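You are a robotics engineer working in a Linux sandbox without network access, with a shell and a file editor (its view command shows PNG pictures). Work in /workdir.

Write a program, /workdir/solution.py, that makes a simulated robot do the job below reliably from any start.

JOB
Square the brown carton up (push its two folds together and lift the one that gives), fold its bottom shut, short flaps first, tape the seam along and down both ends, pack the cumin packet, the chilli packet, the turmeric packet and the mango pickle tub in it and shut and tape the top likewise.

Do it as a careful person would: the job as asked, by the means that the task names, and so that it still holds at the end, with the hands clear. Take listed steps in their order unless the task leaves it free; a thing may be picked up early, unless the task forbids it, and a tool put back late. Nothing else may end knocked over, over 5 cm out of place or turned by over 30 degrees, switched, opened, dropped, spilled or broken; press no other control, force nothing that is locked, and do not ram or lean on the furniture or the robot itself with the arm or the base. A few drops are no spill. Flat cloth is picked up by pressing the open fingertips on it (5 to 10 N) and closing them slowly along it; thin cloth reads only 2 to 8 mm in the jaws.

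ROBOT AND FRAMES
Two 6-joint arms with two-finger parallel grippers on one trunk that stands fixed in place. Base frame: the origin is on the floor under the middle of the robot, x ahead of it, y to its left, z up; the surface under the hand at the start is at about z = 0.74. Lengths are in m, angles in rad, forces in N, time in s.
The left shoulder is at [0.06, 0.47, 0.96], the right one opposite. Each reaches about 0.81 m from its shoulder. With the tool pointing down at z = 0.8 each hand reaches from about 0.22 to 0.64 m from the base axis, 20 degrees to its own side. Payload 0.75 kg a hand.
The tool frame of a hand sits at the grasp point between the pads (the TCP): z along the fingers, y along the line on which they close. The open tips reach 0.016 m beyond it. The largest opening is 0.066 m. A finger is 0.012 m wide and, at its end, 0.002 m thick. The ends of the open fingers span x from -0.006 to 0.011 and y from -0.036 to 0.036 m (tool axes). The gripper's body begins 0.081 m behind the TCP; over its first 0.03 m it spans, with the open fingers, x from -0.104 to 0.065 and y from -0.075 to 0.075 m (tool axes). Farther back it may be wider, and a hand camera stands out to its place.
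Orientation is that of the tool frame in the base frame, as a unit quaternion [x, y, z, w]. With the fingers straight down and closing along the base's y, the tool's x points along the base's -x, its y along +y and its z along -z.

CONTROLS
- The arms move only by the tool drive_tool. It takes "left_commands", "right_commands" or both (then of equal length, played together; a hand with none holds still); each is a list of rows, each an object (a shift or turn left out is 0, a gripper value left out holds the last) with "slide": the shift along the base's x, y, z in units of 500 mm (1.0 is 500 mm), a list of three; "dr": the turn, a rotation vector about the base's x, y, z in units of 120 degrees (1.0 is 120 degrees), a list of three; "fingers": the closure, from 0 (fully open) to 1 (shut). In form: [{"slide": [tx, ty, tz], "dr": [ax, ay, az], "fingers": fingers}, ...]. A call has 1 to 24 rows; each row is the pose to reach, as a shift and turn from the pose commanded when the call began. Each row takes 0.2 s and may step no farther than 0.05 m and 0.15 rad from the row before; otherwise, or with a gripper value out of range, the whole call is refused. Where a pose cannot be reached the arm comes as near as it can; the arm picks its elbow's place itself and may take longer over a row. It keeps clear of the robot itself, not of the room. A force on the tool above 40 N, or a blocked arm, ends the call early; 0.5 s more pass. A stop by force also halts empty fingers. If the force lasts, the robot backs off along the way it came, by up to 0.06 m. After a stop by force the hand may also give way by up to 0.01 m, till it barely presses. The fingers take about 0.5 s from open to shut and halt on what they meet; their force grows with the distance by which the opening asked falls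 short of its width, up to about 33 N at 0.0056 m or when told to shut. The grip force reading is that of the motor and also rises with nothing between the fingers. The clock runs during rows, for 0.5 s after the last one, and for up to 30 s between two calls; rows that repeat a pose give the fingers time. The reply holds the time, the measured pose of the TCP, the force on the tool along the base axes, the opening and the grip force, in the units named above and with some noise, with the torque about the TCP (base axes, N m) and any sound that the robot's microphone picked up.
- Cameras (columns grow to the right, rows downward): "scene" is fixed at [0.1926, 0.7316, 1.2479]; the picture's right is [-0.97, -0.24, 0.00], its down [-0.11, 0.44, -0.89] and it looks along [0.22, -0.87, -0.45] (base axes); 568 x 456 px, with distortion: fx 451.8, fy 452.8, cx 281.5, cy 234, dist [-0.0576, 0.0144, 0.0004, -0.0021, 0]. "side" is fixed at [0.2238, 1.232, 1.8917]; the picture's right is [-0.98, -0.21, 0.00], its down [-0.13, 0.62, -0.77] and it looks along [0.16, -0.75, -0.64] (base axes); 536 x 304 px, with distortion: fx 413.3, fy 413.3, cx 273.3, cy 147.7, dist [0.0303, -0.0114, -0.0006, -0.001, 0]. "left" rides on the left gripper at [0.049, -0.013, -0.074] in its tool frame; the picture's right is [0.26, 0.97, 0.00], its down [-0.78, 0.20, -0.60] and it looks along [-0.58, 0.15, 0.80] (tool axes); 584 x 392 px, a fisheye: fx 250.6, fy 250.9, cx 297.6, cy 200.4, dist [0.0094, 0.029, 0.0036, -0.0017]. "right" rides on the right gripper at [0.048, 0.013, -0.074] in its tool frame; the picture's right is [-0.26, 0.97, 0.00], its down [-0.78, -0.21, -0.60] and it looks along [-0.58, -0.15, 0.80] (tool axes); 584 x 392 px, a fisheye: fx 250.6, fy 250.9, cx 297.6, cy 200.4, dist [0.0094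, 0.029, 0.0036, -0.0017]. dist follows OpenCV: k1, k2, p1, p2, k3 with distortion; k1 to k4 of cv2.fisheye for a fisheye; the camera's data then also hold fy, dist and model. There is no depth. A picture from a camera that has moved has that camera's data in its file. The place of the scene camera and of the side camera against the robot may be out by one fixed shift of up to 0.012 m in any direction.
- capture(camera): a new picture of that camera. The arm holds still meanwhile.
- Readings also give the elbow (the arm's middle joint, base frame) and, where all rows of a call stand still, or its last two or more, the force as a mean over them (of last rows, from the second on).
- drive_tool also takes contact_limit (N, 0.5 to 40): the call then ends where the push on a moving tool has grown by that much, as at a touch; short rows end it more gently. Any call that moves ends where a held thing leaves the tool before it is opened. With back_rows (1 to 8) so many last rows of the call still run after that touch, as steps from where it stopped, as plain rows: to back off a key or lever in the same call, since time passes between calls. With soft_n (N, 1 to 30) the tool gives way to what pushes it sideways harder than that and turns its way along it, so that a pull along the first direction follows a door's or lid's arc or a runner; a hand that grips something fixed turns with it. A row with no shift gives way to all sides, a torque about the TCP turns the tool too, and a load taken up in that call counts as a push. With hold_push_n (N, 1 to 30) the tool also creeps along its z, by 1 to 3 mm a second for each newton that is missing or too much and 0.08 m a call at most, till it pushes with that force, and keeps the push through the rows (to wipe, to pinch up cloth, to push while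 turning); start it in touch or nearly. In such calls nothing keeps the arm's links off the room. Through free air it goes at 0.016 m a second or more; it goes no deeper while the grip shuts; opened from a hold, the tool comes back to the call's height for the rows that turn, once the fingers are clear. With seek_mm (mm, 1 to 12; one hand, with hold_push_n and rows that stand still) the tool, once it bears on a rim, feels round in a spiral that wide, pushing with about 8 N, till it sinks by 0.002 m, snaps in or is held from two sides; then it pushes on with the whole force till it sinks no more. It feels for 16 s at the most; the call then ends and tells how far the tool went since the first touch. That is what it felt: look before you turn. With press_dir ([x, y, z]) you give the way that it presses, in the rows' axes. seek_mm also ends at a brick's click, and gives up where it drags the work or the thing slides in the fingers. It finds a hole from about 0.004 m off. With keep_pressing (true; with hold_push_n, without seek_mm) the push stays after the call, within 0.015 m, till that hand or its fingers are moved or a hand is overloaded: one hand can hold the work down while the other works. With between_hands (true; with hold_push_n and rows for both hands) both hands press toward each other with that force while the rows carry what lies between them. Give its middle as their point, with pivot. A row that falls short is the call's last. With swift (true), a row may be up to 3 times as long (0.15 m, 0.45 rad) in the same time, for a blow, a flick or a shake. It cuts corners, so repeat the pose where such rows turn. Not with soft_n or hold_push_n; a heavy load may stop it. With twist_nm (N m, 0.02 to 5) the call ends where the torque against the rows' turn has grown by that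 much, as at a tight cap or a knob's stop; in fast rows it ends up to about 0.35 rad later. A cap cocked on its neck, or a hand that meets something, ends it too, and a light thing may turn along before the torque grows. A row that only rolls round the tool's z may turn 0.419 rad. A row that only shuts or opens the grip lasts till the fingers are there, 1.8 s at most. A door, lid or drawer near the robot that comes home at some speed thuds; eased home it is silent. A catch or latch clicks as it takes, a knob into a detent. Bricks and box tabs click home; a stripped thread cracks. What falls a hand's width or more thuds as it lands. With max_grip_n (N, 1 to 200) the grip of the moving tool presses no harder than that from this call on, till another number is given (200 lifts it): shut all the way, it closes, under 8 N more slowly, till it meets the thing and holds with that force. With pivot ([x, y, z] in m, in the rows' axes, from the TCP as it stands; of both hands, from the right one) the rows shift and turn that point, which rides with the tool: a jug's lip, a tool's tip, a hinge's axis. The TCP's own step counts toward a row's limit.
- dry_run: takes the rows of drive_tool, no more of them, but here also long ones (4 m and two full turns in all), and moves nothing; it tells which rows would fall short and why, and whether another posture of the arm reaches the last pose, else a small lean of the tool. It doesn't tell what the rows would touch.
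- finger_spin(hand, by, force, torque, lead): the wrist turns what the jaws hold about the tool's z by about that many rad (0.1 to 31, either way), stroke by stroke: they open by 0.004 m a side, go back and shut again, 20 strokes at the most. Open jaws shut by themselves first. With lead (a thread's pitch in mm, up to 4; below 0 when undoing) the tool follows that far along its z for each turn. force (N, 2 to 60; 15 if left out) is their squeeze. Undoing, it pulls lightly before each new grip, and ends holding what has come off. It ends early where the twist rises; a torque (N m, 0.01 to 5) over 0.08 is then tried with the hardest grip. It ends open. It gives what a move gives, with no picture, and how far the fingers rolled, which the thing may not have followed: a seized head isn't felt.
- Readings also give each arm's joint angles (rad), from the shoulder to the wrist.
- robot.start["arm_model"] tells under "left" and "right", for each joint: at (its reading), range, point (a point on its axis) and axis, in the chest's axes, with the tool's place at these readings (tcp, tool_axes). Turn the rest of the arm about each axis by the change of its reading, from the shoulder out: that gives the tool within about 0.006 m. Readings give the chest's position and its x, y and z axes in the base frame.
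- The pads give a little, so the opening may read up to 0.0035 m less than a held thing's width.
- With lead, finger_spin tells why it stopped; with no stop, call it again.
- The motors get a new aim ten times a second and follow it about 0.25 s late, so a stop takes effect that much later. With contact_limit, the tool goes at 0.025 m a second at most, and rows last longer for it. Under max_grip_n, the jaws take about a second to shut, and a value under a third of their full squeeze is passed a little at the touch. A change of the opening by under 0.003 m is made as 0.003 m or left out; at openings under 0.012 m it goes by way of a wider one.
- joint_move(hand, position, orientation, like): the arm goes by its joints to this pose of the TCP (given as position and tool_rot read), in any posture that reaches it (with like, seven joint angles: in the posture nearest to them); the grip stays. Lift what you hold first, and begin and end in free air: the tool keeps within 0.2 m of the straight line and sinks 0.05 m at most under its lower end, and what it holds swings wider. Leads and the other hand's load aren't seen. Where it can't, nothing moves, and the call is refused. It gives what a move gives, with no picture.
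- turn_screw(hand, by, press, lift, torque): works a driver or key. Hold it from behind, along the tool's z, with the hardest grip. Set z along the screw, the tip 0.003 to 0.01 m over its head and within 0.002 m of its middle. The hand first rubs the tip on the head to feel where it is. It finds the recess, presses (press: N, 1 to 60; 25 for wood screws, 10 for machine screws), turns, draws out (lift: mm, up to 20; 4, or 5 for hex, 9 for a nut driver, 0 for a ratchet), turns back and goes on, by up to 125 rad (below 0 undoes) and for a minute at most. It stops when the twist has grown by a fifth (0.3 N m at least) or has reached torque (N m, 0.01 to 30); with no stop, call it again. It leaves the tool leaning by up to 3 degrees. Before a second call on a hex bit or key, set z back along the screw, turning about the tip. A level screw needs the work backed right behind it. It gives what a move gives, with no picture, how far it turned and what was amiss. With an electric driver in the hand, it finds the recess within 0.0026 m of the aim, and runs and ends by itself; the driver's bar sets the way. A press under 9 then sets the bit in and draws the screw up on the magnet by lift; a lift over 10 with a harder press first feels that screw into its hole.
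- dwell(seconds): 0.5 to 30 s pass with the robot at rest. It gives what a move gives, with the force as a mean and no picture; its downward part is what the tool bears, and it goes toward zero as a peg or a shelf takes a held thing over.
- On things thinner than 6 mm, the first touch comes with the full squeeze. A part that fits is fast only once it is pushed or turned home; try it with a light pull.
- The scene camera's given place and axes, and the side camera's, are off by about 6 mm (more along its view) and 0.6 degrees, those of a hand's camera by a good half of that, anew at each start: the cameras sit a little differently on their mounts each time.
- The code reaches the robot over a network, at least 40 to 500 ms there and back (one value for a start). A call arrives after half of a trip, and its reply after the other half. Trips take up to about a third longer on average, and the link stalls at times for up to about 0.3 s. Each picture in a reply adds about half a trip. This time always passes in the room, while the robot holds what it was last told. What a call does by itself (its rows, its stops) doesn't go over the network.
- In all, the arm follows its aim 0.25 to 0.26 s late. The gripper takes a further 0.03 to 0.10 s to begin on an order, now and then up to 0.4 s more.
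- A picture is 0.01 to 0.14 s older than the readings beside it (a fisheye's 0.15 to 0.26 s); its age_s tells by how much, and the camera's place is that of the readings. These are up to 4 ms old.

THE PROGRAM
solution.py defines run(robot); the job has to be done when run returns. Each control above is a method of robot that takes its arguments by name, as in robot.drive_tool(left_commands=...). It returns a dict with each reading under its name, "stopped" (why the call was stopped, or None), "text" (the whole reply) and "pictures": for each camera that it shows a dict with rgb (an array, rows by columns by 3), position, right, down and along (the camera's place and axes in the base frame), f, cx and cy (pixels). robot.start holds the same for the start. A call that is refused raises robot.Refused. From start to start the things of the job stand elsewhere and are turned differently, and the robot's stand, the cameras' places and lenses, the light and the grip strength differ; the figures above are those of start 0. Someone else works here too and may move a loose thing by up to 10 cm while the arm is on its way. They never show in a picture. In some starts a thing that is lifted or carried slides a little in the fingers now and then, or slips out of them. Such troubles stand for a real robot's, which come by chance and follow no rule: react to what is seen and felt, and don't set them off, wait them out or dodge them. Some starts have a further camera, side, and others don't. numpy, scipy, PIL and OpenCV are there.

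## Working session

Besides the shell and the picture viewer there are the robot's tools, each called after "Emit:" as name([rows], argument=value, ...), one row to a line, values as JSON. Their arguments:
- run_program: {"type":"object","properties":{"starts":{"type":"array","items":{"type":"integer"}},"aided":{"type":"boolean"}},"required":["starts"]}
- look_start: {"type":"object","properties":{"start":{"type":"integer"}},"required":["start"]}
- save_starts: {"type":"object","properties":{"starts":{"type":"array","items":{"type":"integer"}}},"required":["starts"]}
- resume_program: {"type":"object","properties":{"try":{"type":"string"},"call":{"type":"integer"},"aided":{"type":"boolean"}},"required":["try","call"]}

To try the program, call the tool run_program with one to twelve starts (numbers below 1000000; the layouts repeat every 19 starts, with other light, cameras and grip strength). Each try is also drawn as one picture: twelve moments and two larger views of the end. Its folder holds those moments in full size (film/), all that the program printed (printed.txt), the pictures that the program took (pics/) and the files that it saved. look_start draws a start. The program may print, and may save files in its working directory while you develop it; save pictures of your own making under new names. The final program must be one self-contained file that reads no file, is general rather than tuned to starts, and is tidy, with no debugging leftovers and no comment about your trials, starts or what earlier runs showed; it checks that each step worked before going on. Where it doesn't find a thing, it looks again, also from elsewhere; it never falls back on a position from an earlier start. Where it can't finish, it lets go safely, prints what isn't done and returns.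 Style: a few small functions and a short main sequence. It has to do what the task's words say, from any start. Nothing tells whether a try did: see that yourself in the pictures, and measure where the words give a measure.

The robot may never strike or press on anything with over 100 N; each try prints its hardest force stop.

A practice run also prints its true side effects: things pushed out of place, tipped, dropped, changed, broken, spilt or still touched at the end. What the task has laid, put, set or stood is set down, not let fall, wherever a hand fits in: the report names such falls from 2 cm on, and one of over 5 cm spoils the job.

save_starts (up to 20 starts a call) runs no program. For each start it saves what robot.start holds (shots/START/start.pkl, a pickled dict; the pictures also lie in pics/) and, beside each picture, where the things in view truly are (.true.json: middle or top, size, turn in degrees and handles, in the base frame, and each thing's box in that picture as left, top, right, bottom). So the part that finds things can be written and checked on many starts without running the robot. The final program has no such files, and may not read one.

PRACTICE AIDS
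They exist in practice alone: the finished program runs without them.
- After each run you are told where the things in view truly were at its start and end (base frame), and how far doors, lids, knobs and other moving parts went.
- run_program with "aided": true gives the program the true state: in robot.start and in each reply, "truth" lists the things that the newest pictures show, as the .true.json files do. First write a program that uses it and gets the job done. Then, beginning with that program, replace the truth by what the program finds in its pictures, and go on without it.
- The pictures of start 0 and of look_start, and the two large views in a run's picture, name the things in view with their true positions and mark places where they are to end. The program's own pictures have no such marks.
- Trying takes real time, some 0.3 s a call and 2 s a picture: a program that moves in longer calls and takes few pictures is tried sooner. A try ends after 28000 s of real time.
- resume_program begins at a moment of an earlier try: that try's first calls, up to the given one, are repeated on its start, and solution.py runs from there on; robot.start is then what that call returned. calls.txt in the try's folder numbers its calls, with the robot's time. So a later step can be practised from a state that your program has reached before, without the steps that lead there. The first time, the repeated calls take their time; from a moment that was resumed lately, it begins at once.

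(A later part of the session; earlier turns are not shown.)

```bash
cd /workdir; for r in runs/016_*; do echo $r; tail -n +5 $r/say.txt | sed 's/ [0-9]d / /g' | cut -c1-190; done
```

```text
runs/016_start1
#5 10s L [0.335,0.146,0.804] e[1,-2,1] F[-0,-0,-6] o46 R [0.335,-0.01,0.808] e[1,2,0] F[-0,-0,-7] o46 C [0.339, 0.094, 0.742] -88 0 lw=2.0 
#6 13s L [0.339,0.225,0.813] e[-1,-2,1] F[4,-2,-6] o0 R [0.342,-0.152,0.838] e[0,1,1] F[6,7,-5] o66 C [0.339, 0.094, 0.742] -88 0 lw=2.0 
#7 15s L [0.339,0.218,0.765] e[2,2,-2] F[-4,3,6] o0 R [0.342,-0.152,0.784] e[0,-3,-2] F[0,-0,4] o66 C [0.339, 0.094, 0.742] -88 0 lw=2.0 
#8 16s L [0.339,0.218,0.749] e[0,-1,4] F[-7,6,14] o0 R [0.342,-0.15,0.776] e[2,3,1] F[-6,-6,4] o66 C [0.339, 0.094, 0.742] -88 0 lw=2.0 
#9 18s R [0.342,-0.122,0.776] e[3,-11,-2] F[-8,-15,8] o66 C [0.34, 0.097, 0.744] -87 1 lw=2.0 
#10 19s R [0.342,-0.118,0.794] e[4,-14,-6] F[-0,-10,-8] o66 C [0.34, 0.097, 0.748] -87 2 lw=2.0 
#11 20s R [0.342,-0.107,0.827] e[11,-21,-8] F[-1,-15,-6] o66 C [0.342, 0.098, 0.757] -86 6 lw=2.0 
#12 22s R [0.342,-0.094,0.86] e[2,-4,-0] F[0,-2,-7] o66 C [0.34, 0.103, 0.778] -87 18 lw=2.0 
#13 24s R [0.342,-0.142,0.78] e[-2,-1,-1] F[1,2,4] o66 C [0.339, 0.083, 0.745] -88 2 lw=2.0 
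#14 25s L [0.339,0.233,0.763] e[-2,-2,1] F[4,-2,-8] o0 R [0.342,-0.154,0.78] e[-1,-0,-1] F[7,7,-7] o66 C [0.339, 0.072, 0.745] -88 2 lw=2.0 
#15 26s L [0.339,0.203,0.813] e[-2,-1,2] F[0,0,-4] o0 R [0.342,-0.174,0.838] e[-1,-0,0] F[6,5,-4] o66 C [0.339, 0.062, 0.742] -88 0 lw=2.0 
#16 27s L [0.339,0.196,0.765] e[0,-0,0] F[-4,2,5] o0 R [0.342,-0.174,0.784] e[0,-1,-1] F[1,1,4] o66 C [0.339, 0.062, 0.742] -88 0 lw=2.0 
#17 29s L [0.339,0.196,0.749] e[1,-2,3] F[-9,8,15] o0 R [0.342,-0.172,0.776] e[0,1,2] F[-6,-6,5] o66 C [0.339, 0.062, 0.742] -88 0 lw=2.0 
#18 30s R [0.342,-0.144,0.776] e[5,-11,-4] F[-7,-14,5] o66 C [0.341, 0.074, 0.742] -88 0 lw=2.0 
#19 32s R [0.342,-0.14,0.794] e[6,-13,-5] F[0,-10,-8] o66 C [0.342, 0.075, 0.747] -88 3 lw=2.0 
#20 33s R [0.342,-0.129,0.827] e[9,-18,-5] F[-1,-12,-6] o66 C [0.345, 0.078, 0.757] -87 8 lw=2.0 
#21 34s R [0.342,-0.116,0.86] e[2,-4,-0] F[-1,-2,-7] o66 C [0.343, 0.08, 0.775] -88 19 lw=2.0 
#22 37s R [0.342,-0.164,0.78] e[-1,-0,-1] F[1,2,4] o66 C [0.342, 0.062, 0.745] -89 2 lw=2.0 
#23 38s L [0.339,0.211,0.763] e[0,-0,-1] F[4,-3,-8] o0 R [0.342,-0.176,0.78] e[-2,0,-1] F[6,7,-6] o66 C [0.342, 0.05, 0.745] -89 2 lw=2.0 
#24 39s L [0.342,0.181,0.813] e[1,-1,-0] F[-1,2,-6] o0 R [0.344,-0.196,0.838] e[-1,-1,-1] F[7,4,-6] o66 C [0.342, 0.045, 0.742] -89 0 lw=2.0 
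#25 40s L [0.342,0.174,0.765] e[1,-0,-0] F[-4,3,6] o0 R [0.344,-0.196,0.784] e[-1,-1,-0] F[1,1,4] o66 C [0.342, 0.045, 0.742] -89 0 lw=2.0 
#26 41s L [0.342,0.174,0.749] e[1,0,3] F[-8,8,15] o0 R [0.344,-0.194,0.776] e[1,2,1] F[-5,-4,5] o66 C [0.342, 0.045, 0.742] -89 0 lw=2.0 
#27 43s R [0.344,-0.166,0.776] e[4,-10,-3] F[-7,-13,4] o66 C [0.344, 0.053, 0.742] -88 0 lw=2.0 
#28 44s R [0.344,-0.162,0.794] e[4,-12,-4] F[-1,-8,-7] o66 C [0.345, 0.054, 0.747] -89 3 lw=2.0 
#29 46s R [0.344,-0.151,0.827] e[9,-17,-4] F[-0,-13,-5] o66 C [0.347, 0.056, 0.757] -88 8 lw=2.0 
#30 47s R [0.344,-0.138,0.86] e[2,-3,0] F[0,-3,-7] o66 C [0.346, 0.06, 0.775] -89 19 lw=2.0 
#31 49s R [0.344,-0.186,0.78] e[-2,1,-1] F[1,1,4] o66 C [0.345, 0.048, 0.742] -89 0 lw=2.0 
#32 50s L [0.342,0.189,0.763] e[0,1,-1] F[4,-3,-8] o0 R [0.344,-0.198,0.78] e[-2,1,0] F[6,6,-6] o66 C [0.345, 0.048, 0.742] -89 0 lw=2.0 
runs/016_start20
#5 9s L [0.335,0.146,0.804] e[1,-2,-0] F[-1,-1,-6] o46 R [0.335,-0.01,0.808] e[-0,0,-2] F[-0,-0,-6] o46 C [0.337, 0.096, 0.742] -88 0 lw=2.0 
#6 12s L [0.337,0.227,0.813] e[-1,-2,-1] F[5,-2,-7] o0 R [0.34,-0.15,0.838] e[-1,1,-2] F[8,7,-5] o66 C [0.337, 0.096, 0.742] -88 0 lw=2.0 
#7 13s L [0.337,0.22,0.765] e[1,0,-1] F[-5,2,5] o0 R [0.34,-0.15,0.784] e[-0,-0,-0] F[0,1,5] o66 C [0.337, 0.096, 0.742] -88 0 lw=2.0 
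#8 14s L [0.337,0.22,0.749] e[2,0,3] F[-7,7,13] o0 R [0.34,-0.148,0.776] e[2,0,0] F[-4,-4,5] o66 C [0.337, 0.096, 0.742] -88 0 lw=2.0 
#9 16s R [0.34,-0.12,0.776] e[4,-10,-3] F[-7,-14,4] o66 C [0.338, 0.099, 0.742] -88 0 lw=2.0 
#10 17s R [0.34,-0.116,0.794] e[5,-13,-5] F[-1,-9,-7] o66 C [0.339, 0.1, 0.747] -87 2 lw=2.0 
#11 18s R [0.34,-0.105,0.827] e[11,-19,-7] F[1,-13,-6] o66 C [0.342, 0.101, 0.756] -87 7 lw=2.0 
#12 19s R [0.34,-0.092,0.86] e[14,-20,-4] F[0,-13,-4] o66 C [0.343, 0.105, 0.768] -86 14 lw=2.0 
#13 21s R [0.34,-0.14,0.78] e[-2,-1,-0] F[0,0,3] o66 C [0.345, 0.098, 0.742] -85 0 lw=2.0 
#14 22s L [0.337,0.235,0.763] e[-1,-0,1] F[4,-2,-8] o0 R [0.34,-0.152,0.78] e[-1,-0,-0] F[8,7,-5] o66 C [0.345, 0.098, 0.742] -85 0 lw=2.0 
#15 23s L [0.345,0.229,0.813] e[1,0,2] F[-1,0,-6] o0 R [0.348,-0.148,0.838] e[-1,1,0] F[-1,-0,-5] o66 C [0.345, 0.098, 0.742] -85 0 lw=2.0 
#16 24s L [0.345,0.222,0.765] e[-2,1,-1] F[-4,2,5] o0 R [0.348,-0.148,0.784] e[-1,-1,-0] F[1,2,4] o66 C [0.345, 0.098, 0.742] -85 0 lw=2.0 
#17 25s L [0.345,0.222,0.749] e[1,-1,3] F[-8,9,16] o0 R [0.348,-0.146,0.776] e[2,0,0] F[-5,-5,4] o66 C [0.345, 0.098, 0.742] -85 0 lw=2.0 
#18 27s R [0.348,-0.118,0.776] e[3,-12,-4] F[-7,-14,4] o66 C [0.351, 0.1, 0.742] -86 0 lw=2.0 
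#19 28s R [0.348,-0.114,0.794] e[5,-14,-7] F[-1,-10,-7] o66 C [0.352, 0.101, 0.747] -86 2 lw=2.0 
#20 29s R [0.348,-0.103,0.827] e[12,-21,-8] F[-0,-13,-6] o66 C [0.354, 0.102, 0.756] -85 7 lw=2.0 
#21 30s R [0.348,-0.09,0.86] e[12,-17,-3] F[1,-4,-6] o66 C [0.355, 0.107, 0.771] -85 16 lw=2.0 
#22 32s R [0.348,-0.138,0.78] e[-2,-1,-0] F[1,3,4] o66 C [0.354, 0.099, 0.742] -85 0 lw=2.0 
#23 33s L [0.345,0.237,0.763] e[-1,-1,-0] F[4,-3,-8] o0 R [0.348,-0.15,0.78] e[-2,-0,-1] F[7,7,-5] o66 C [0.354, 0.099, 0.742] -85 0 lw=2.0 
#24 34s L [0.354,0.23,0.813] e[2,-1,0] F[0,1,-6] o0 R [0.356,-0.147,0.838] e[-2,1,0] F[-1,0,-6] o66 C [0.354, 0.099, 0.742] -85 0 lw=2.0 
#25 36s L [0.354,0.223,0.765] e[1,1,-2] F[-4,3,5] o0 R [0.356,-0.147,0.784] e[0,-1,-1] F[1,2,4] o66 C [0.354, 0.099, 0.742] -85 0 lw=2.0 
#26 36s L [0.354,0.223,0.749] e[-1,-0,4] F[-9,7,12] o0 R [0.356,-0.145,0.776] e[1,0,1] F[-5,-5,3] o66 C [0.354, 0.099, 0.742] -85 0 lw=2.0 
#27 38s R [0.356,-0.117,0.776] e[4,-10,-3] F[-8,-14,4] o66 C [0.358, 0.102, 0.742] -86 0 lw=2.0 
#28 39s R [0.356,-0.113,0.794] e[6,-13,-6] F[0,-8,-6] o66 C [0.36, 0.103, 0.747] -86 2 lw=2.0 
#29 40s R [0.356,-0.102,0.827] e[12,-19,-7] F[0,-13,-6] o66 C [0.362, 0.105, 0.756] -85 7 lw=2.0 
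#30 42s R [0.356,-0.089,0.86] e[13,-18,-4] F[0,-7,-5] o66 C [0.363, 0.108, 0.77] -84 15 lw=2.0 
#31 44s R [0.356,-0.137,0.78] e[-2,-0,-1] F[1,2,4] o66 C [0.36, 0.089, 0.745] -88 2 lw=2.0 
#32 44s L [0.354,0.238,0.763] e[-2,-0,0] F[4,-2,-8] o0 R [0.356,-0.149,0.78] e[0,-0,-1] F[7,7,-6] o66 C [0.361, 0.077, 0.745] -87 2 lw=2.0 
runs/016_start3
#5 10s L [0.335,0.153,0.804] e[-0,-1,0] F[-2,0,-8] o46 R [0.335,-0.003,0.808] e[1,-0,-2] F[0,1,-6] o46 C [0.355, 0.103, 0.742] -100 0 lw=2.0 
#6 11s L [0.364,0.155,0.824] e[-0,0,-1] F[-9,5,2] o46 R [0.337,0.001,0.828] e[1,1,0] F[3,3,-6] o46 C [0.355, 0.103, 0.742] -100 0 lw=2.0 
#7 12s L [0.364,0.155,0.776] e[-1,-0,1] F[1,-2,3] o46 R [0.337,0.001,0.78] e[-1,-2,1] F[1,3,4] o46 C [0.355, 0.103, 0.742] -100 0 lw=2.0 
#8 13s L [0.364,0.155,0.763] e[-1,1,1] F[-5,3,11] o46 R [0.337,0.001,0.767] e[-1,-0,3] F[-4,-8,11] o46 C [0.355, 0.104, 0.742] -100 0 lw=2.0 
#9 15s L [0.327,0.152,0.763] e[4,0,2] F[7,-4,-4] o46 R [0.327,-0.004,0.767] e[5,1,3] F[7,11,-2] o46 C [0.341, 0.102, 0.742] -94 0 lw=2.0 
#10 16s L [0.335,0.153,0.804] e[1,-1,1] F[-1,0,-5] o46 R [0.335,-0.003,0.808] e[1,-1,-3] F[-1,0,-5] o46 C [0.341, 0.101, 0.742] -95 0 lw=2.0 
#11 16s L [0.346,0.154,0.824] e[2,-0,0] F[-2,0,-6] o46 R [0.332,-0.002,0.828] e[0,-0,-3] F[8,11,-4] o46 C [0.341, 0.101, 0.742] -95 0 lw=2.0 
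#12 17s L [0.346,0.154,0.776] e[-0,3,-2] F[-0,0,4] o46 R [0.332,-0.002,0.78] e[0,0,3] F[2,2,4] o46 C [0.341, 0.101, 0.742] -95 0 lw=2.0 
#13 18s L [0.346,0.154,0.763] e[-1,2,1] F[-6,5,8] o46 R [0.332,-0.002,0.767] e[-0,-1,3] F[-3,-6,9] o46 C [0.341, 0.102, 0.742] -95 0 lw=2.0 
#14 19s L [0.327,0.152,0.763] e[-0,-3,2] F[6,-6,-6] o46 R [0.327,-0.004,0.767] e[3,0,2] F[6,9,-3] o46 C [0.339, 0.101, 0.742] -94 0 lw=2.0 
#15 20s L [0.335,0.153,0.804] e[-1,-4,2] F[-2,0,-6] o46 R [0.335,-0.003,0.808] e[-0,0,-2] F[-0,-0,-7] o46 C [0.339, 0.101, 0.742] -94 0 lw=2.0 
#16 24s L [0.339,0.232,0.813] e[-0,-4,3] F[4,-2,-4] o0 R [0.342,-0.145,0.838] e[-0,1,-1] F[8,7,-5] o66 C [0.339, 0.101, 0.742] -94 0 lw=2.0 
#17 25s L [0.339,0.225,0.765] e[1,2,-2] F[-5,4,5] o0 R [0.342,-0.145,0.784] e[1,-1,-2] F[2,2,3] o66 C [0.339, 0.101, 0.742] -94 0 lw=2.0 
#18 26s L [0.339,0.225,0.749] e[-0,-0,-0] F[-3,3,5] o0 R [0.342,-0.143,0.776] e[-1,1,1] F[-6,-5,5] o66 C [0.339, 0.101, 0.742] -94 0 lw=2.0 
#19 28s R [0.342,-0.115,0.776] e[2,-5,-0] F[-7,-10,4] o66 C [0.335, 0.112, 0.742] -93 0 lw=2.0 
#20 29s R [0.342,-0.111,0.794] e[4,-8,-2] F[-0,-5,-7] o66 C [0.336, 0.112, 0.747] -93 2 lw=2.0 
#21 30s R [0.342,-0.1,0.827] e[7,-11,-2] F[-0,-8,-6] o66 C [0.338, 0.116, 0.756] -93 8 lw=2.0 
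#22 31s R [0.342,-0.087,0.86] e[12,-17,-3] F[-0,-12,-6] o66 C [0.339, 0.118, 0.765] -92 13 lw=2.0 
#23 33s R [0.342,-0.135,0.78] e[-0,-1,0] F[0,1,3] o66 C [0.335, 0.105, 0.742] -92 0 lw=2.0 
#24 34s L [0.339,0.24,0.763] e[-1,-0,0] F[4,-2,-8] o0 R [0.342,-0.147,0.78] e[1,-0,-0] F[7,7,-6] o66 C [0.335, 0.105, 0.742] -92 0 lw=2.0 
#25 35s L [0.335,0.236,0.813] e[-1,0,0] F[6,-1,-7] o0 R [0.338,-0.141,0.838] e[0,0,1] F[0,-0,-6] o66 C [0.335, 0.105, 0.742] -92 0 lw=2.0 
#26 36s L [0.335,0.229,0.765] e[-1,1,0] F[-4,2,5] o0 R [0.338,-0.141,0.784] e[-3,-0,-1] F[1,1,4] o66 C [0.335, 0.105, 0.742] -92 0 lw=2.0 
#27 37s L [0.335,0.229,0.749] e[1,-1,-1] F[-4,3,5] o0 R [0.338,-0.139,0.776] e[1,0,1] F[-6,-5,5] o66 C [0.335, 0.105, 0.742] -92 0 lw=2.0 
#28 38s R [0.338,-0.111,0.776] e[3,-5,-1] F[-6,-10,5] o66 C [0.333, 0.115, 0.742] -91 0 lw=2.0 
#29 40s R [0.338,-0.107,0.794] e[3,-6,-3] F[-2,-5,-8] o66 C [0.333, 0.118, 0.748] -92 2 lw=2.0 
#30 41s R [0.338,-0.096,0.827] e[6,-10,-3] F[-1,-7,-7] o66 C [0.335, 0.121, 0.757] -91 8 lw=2.0 
#31 42s R [0.338,-0.083,0.86] e[11,-14,-3] F[0,-10,-6] o66 C [0.337, 0.126, 0.765] -91 13 lw=2.0 
#32 44s R [0.338,-0.131,0.78] e[2,-2,-0] F[2,2,4] o66 C [0.333, 0.117, 0.742] -92 0 lw=2.0 
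#33 45s L [0.335,0.244,0.763] e[0,-1,-1] F[5,-2,-8] o0 R [0.338,-0.143,0.78] e[3,-1,-0] F[7,7,-6] o66 C [0.332, 0.117, 0.742] -92 0 lw=2.0 
#34 46s L [0.332,0.248,0.813] e[0,-1,-1] F[5,-3,-7] o0 R [0.334,-0.129,0.838] e[1,-0,-0] F[-1,-2,-6] o66 C [0.332, 0.117, 0.742] -92 0 lw=2.0 
#35 47s L [0.332,0.241,0.765] e[-0,1,-0] F[-5,3,6] o0 R [0.334,-0.129,0.784] e[-0,-1,-0] F[1,1,4] o66 C [0.332, 0.117, 0.742] -92 0 lw=2.0 
#36 48s L [0.332,0.241,0.749] e[1,-1,0] F[-4,2,5] o0 R [0.334,-0.127,0.776] e[1,1,0] F[-5,-5,3] o66 C [0.332, 0.117, 0.742] -92 0 lw=2.0 
#37 49s R [0.334,-0.099,0.776] e[1,-5,-1] F[-7,-12,4] o66 C [0.331, 0.127, 0.743] -91 1 lw=2.0 
#38 50s R [0.334,-0.095,0.794] e[2,-6,-3] F[-2,-6,-7] o66 C [0.331, 0.129, 0.749] -91 2 lw=2.0 
#39 51s R [0.334,-0.084,0.827] e[6,-10,-3] F[1,-8,-7] o66 C [0.333, 0.132, 0.758] -91 7 lw=2.0 
#40 53s R [0.334,-0.071,0.86] e[10,-14,-3] F[1,-10,-5] o66 C [0.335, 0.137, 0.767] -90 13 lw=2.0 
#41 55s R [0.334,-0.119,0.78] e[-0,-1,1] F[2,2,4] o66 C [0.33, 0.129, 0.743] -91 1 lw=2.0 
#42 55s L [0.332,0.256,0.763] e[1,-1,1] F[4,-2,-8] o0 R [0.334,-0.131,0.78] e[0,-1,0] F[7,8,-6] o66 C [0.33, 0.129, 0.742] -91 0 lw=2.0 
runs/016_start39
#5 8s L [0.335,0.146,0.804] e[6,-4,0] F[-2,-0,-6] o46 R [0.335,-0.01,0.808] e[0,1,-2] F[0,0,-6] o46 C [0.342, 0.093, 0.742] -89 0 lw=2.0 
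#6 12s L [0.342,0.224,0.813] e[2,-5,0] F[6,-3,-8] o0 R [0.344,-0.153,0.838] e[1,1,-1] F[6,6,-4] o66 C [0.342, 0.093, 0.742] -89 0 lw=2.0 
#7 13s L [0.342,0.217,0.765] e[1,1,0] F[-5,3,5] o0 R [0.344,-0.153,0.784] e[-3,-2,-2] F[1,2,4] o66 C [0.342, 0.093, 0.742] -89 0 lw=2.0 
#8 14s L [0.342,0.217,0.749] e[1,-1,3] F[-8,9,16] o0 R [0.344,-0.151,0.776] e[2,1,1] F[-5,-6,4] o66 C [0.342, 0.093, 0.742] -89 0 lw=2.0 
#9 16s R [0.344,-0.123,0.776] e[3,-11,-2] F[-7,-16,6] o66 C [0.344, 0.095, 0.742] -88 0 lw=2.0 
#10 16s R [0.344,-0.119,0.794] e[5,-14,-4] F[2,-9,-7] o66 C [0.345, 0.095, 0.747] -88 2 lw=2.0 
#11 18s R [0.344,-0.108,0.827] e[13,-20,-6] F[-0,-14,-6] o66 C [0.348, 0.097, 0.756] -87 8 lw=2.0 
#12 19s R [0.344,-0.095,0.86] e[21,-27,-5] F[0,-19,-4] o66 C [0.35, 0.1, 0.766] -86 13 lw=2.0 
#13 21s R [0.344,-0.143,0.78] e[-1,-1,0] F[1,2,4] o66 C [0.347, 0.094, 0.742] -88 0 lw=2.0 
#14 22s L [0.342,0.232,0.763] e[-1,-1,-0] F[4,-3,-8] o0 R [0.344,-0.155,0.78] e[-1,-1,0] F[6,7,-6] o66 C [0.347, 0.094, 0.742] -88 0 lw=2.0 
#15 23s L [0.347,0.225,0.813] e[1,-1,2] F[-2,2,-5] o0 R [0.35,-0.152,0.838] e[0,2,2] F[-1,0,-5] o66 C [0.347, 0.094, 0.742] -88 0 lw=2.0 
#16 24s L [0.347,0.218,0.765] e[-1,3,-2] F[-4,3,6] o0 R [0.35,-0.152,0.784] e[-1,-1,-1] F[1,2,4] o66 C [0.347, 0.094, 0.742] -88 0 lw=2.0 
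#17 25s L [0.347,0.218,0.749] e[1,-1,3] F[-7,10,16] o0 R [0.35,-0.15,0.776] e[1,1,-0] F[-6,-5,5] o66 C [0.347, 0.094, 0.742] -88 0 lw=2.0 
#18 26s R [0.35,-0.122,0.776] e[4,-11,-2] F[-7,-12,3] o66 C [0.349, 0.097, 0.743] -88 1 lw=2.0 
#19 27s R [0.35,-0.118,0.794] e[3,-14,-6] F[-1,-9,-8] o66 C [0.349, 0.097, 0.748] -88 1 lw=2.0 
#20 28s R [0.35,-0.107,0.827] e[10,-22,-7] F[-1,-14,-5] o66 C [0.351, 0.098, 0.757] -87 7 lw=2.0 
#21 29s R [0.35,-0.094,0.86] e[22,-29,-6] F[0,-19,-3] o66 C [0.355, 0.101, 0.767] -85 12 lw=2.0 
#22 31s R [0.35,-0.142,0.78] e[-2,-1,0] F[1,2,4] o66 C [0.349, 0.097, 0.743] -88 1 lw=2.0 
#23 32s L [0.347,0.233,0.763] e[-1,0,-3] F[6,-2,-9] o0 R [0.35,-0.154,0.78] e[-2,-2,-1] F[7,5,-5] o66 C [0.348, 0.097, 0.742] -88 0 lw=2.0 
#24 33s L [0.348,0.228,0.813] e[-4,-1,-2] F[6,-1,-7] o0 R [0.35,-0.149,0.838] e[0,-3,2] F[-0,-1,-6] o66 C [0.348, 0.097, 0.742] -88 0 lw=2.0 
#25 34s L [0.348,0.221,0.765] e[3,0,1] F[-5,3,6] o0 R [0.35,-0.149,0.784] e[-2,-2,0] F[1,-1,3] o66 C [0.348, 0.097, 0.742] -88 0 lw=2.0 
#26 35s L [0.348,0.221,0.749] e[0,-2,3] F[-6,7,12] o0 R [0.35,-0.147,0.776] e[2,2,-0] F[-4,-4,4] o66 C [0.348, 0.097, 0.742] -88 0 lw=2.0 
#27 37s R [0.35,-0.119,0.776] e[3,-11,-4] F[-9,-16,8] o66 C [0.35, 0.099, 0.742] -88 0 lw=2.0 
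#28 38s R [0.35,-0.115,0.794] e[5,-13,-6] F[5,-6,-5] o66 C [0.352, 0.101, 0.747] -88 2 lw=2.0 
#29 39s R [0.35,-0.104,0.827] e[11,-19,-8] F[1,-12,-7] o66 C [0.354, 0.102, 0.756] -87 7 lw=2.0 
#30 40s R [0.35,-0.091,0.86] e[20,-25,-5] F[1,-18,-3] o66 C [0.357, 0.105, 0.767] -85 13 lw=2.0 
#31 42s R [0.35,-0.139,0.78] e[-2,1,-2] F[1,2,3] o66 C [0.352, 0.1, 0.742] -88 0 lw=2.0 
#32 43s L [0.348,0.236,0.763] e[-0,-0,0] F[5,-1,-8] o0 R [0.35,-0.151,0.78] e[-0,2,-1] F[6,7,-6] o66 C [0.352, 0.1, 0.742] -88 0 lw=2.0 
```

```bash
cd /workdir; ls; ls runs 2>/dev/null | tail -30; cat mk.sh v.sh; cat dev/h2.py; cat dev/e9.py
```

```text
__pycache__
dev
mk.sh
pics
runs
shots
solution.py
src
start0
tmp
v.sh
002_start1
003_start1
004_start1
005_start1
005_start2
005_start9
006_start1
007_start1
008_start1
009_start1
010_start1
011_start1
012_start1
013_start1
014_start1
014_start20
015_start1
015_start20
016_start1
016_start20
016_start3
016_start39
#!/bin/bash
# mk.sh [-r RUN CALL] files...
cd /workdir; RES=""
if [ "$1" = "-r" ]; then RES=$(python3 - "$2" "$3" <<'PY'
import sys,pickle,base64,glob
n=int(sys.argv[2]); L=pickle.load(open(f'runs/{sys.argv[1]}/log.pkl','rb'))
e=[e for e in L if e['n']<=n and 'state' in e][-1]
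print(f"RESUME = ({n}, {base64.b64encode(pickle.dumps((e['state'],e['memo'],e['TRUTH'])))!r})")
PY
); shift 3; fi
{ cat src/[0-8]*.py dev/dbg.py dev/h.py "$@"; echo "$RES"; } > solution.py; python3 -m py_compile solution.py; date
#!/bin/bash
cd /workdir; date; R=$(ls -d runs/* | tail -1); echo $R; tail -n ${2:-60} $R/say.txt; python3 -c "exec(open('dev/off.py').read()); shots($1)"
def cpos():
    c = np.array(TRUTH['brown carton']['centre']); c[2] = TABLE; return c
def drag(rig, goal):
    for _ in range(3):
        c = cpos(); yaw = TRUTH['brown carton']['yaw'] + 90; d = goal - c
        if np.linalg.norm(d) < 0.012 and abs(yaw) < 3: return
        def poses(c, yaw, dz):
            a = turn(Z, yaw) @ X; u = np.cross(Z, a)
            return [tipat(c + u * 0.05 + Z * (0.008 + dz), lean('left', 20, a))], [tipat(c - u * 0.10 + Z * (0.012 + dz), lean('right', 20, a))]
        rig.move(*poses(c, yaw, 0.06), fingers={'left': 0.3, 'right': 0.3})
        rig.move(*poses(c, yaw, 0.012))
        rig.move(*poses(c, yaw, -0.001), free=False, step=0.01)
        rig.move(*poses(goal + unit(d) * 0.008, 0, -0.001), free=False, step=0.012, spin=0.05)
        rig.move(*poses(goal, 0, 0.04), free=False)
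def edge_pose(hand, kind, t, w, fold, gap, z):
    """pose whose lowest fingertip corner is at height z and whose pushing tip is gap outside the fold"""
    s = SIDE[hand]
    R = lean(hand, t) if kind == 'a' else frame(s * Y * np.sin(np.radians(t)) - Z * np.cos(np.radians(t)), Y)
    C = np.array([[x, y, 0.016] for x in (-0.006, 0.011) for y in (-w / 2 - 0.003, -w / 2, w / 2, w / 2 + 0.003)]) @ R.T
    low = C[:, 2].min(); near = C[C[:, 2] < low + 0.009]
    return np.array([fold[0], fold[1] - s * gap - s * (s * near[:, 1]).max(), TABLE + z - low]), R
def vee(c, alpha, t, w, b, out=0.0, down=0.0):
    """right hand: lower fingertip on the right wall, b from the fold"""
    a, t = np.radians(alpha), np.radians(t)
    tip = c + np.array([0, -0.105 - (0.15 - b) * np.cos(a) - out * np.sin(a), 0.003 + (0.15 - b) * np.sin(a) - out * np.cos(a) - down])
    R = frame(Y * np.sin(t) - Z * np.cos(t), Y)
    return tip - R @ [0.0025, -w / 2, 0.016], R
def edge_pose(hand, kind, t, w, fold, gap, z):
    """pose whose lowest fingertip corner is at height z and whose pushing tip is gap outside the fold"""
    s = SIDE[hand]
    R = lean(hand, t) if kind == 'a' else frame(s * Y * np.sin(np.radians(t)) - Z * np.cos(np.radians(t)), Y)
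    C = np.array([[x, y, 0.016] for x in (-0.006, 0.011) for y in (-w / 2 - 0.003, -w / 2, w / 2, w / 2 + 0.003)]) @ R.T
    low = C[:, 2].min(); near = C[C[:, 2] < low + 0.009]
    return np.array([fold[0], fold[1] - s * gap - s * (s * near[:, 1]).max(), TABLE + z - low]), R
def trial(rig):
    gy = TRUTH['blue tape gun']['centre'][1]
    drag(rig, np.array([0.335, gy + 0.36, TABLE]))
    A, B = ('a', 25, 0.03, 0.0), ('u', 45, 0, 0.004)
    V = [(A, ('a', 40, 0.03, 0.002)), (A, ('a', 40, 0.03, 0.005)), (B, ('u', 38, 0, 0.006)), (B, ('u', 38, 0, 0.008)), (A, ('a', 25, 0.03, 0.004)), (A, ('a', 25, 0.03, 0.007)), (('a', 45, 0.05, 0.0), ('a', 28, 0.046, 0.005))]
    for vl, vr in V:
        c = cpos(); say('---', vl, vr)
        L = lambda gap, dz=0: [edge_pose('left', *vl[:3], c + Y * 0.105, gap, vl[3] + dz)]
        Rr = lambda gap, dz=0: [edge_pose('right', *vr[:3], c - Y * 0.255, gap, vr[3] + dz)]
        rig.move(L(0.012, 0.04), Rr(0.012, 0.05), fingers={'left': 1 - vl[2] / 0.066, 'right': 1 - vr[2] / 0.066})
        rig.move(L(0.012, 0.01) + L(0.002, 0.003), Rr(0.012, 0.01) + Rr(0.008), step=0.01)
        rig.move(L(-0.002), Rr(-0.008), free=False, step=0.005)
        for push, up in ((0.014, 0.025), (0.024, 0.035), (0.032, 0.05), (0.040, 0.07)):
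            if rig.go('right', *Rr(-push, up), free=False, step=0.01) or TRUTH['left wall']['now'] > 4 or TRUTH['brown carton']['tilt'] < 1: break
        rig.go('right', *Rr(-0.012, 0.02), *Rr(0.0, 0.012), free=False, step=0.015)
        rig.move(L(0.014, 0.004) + L(0.012, 0.04), Rr(0.016, 0.012) + Rr(0.012, 0.05), free=False)
```

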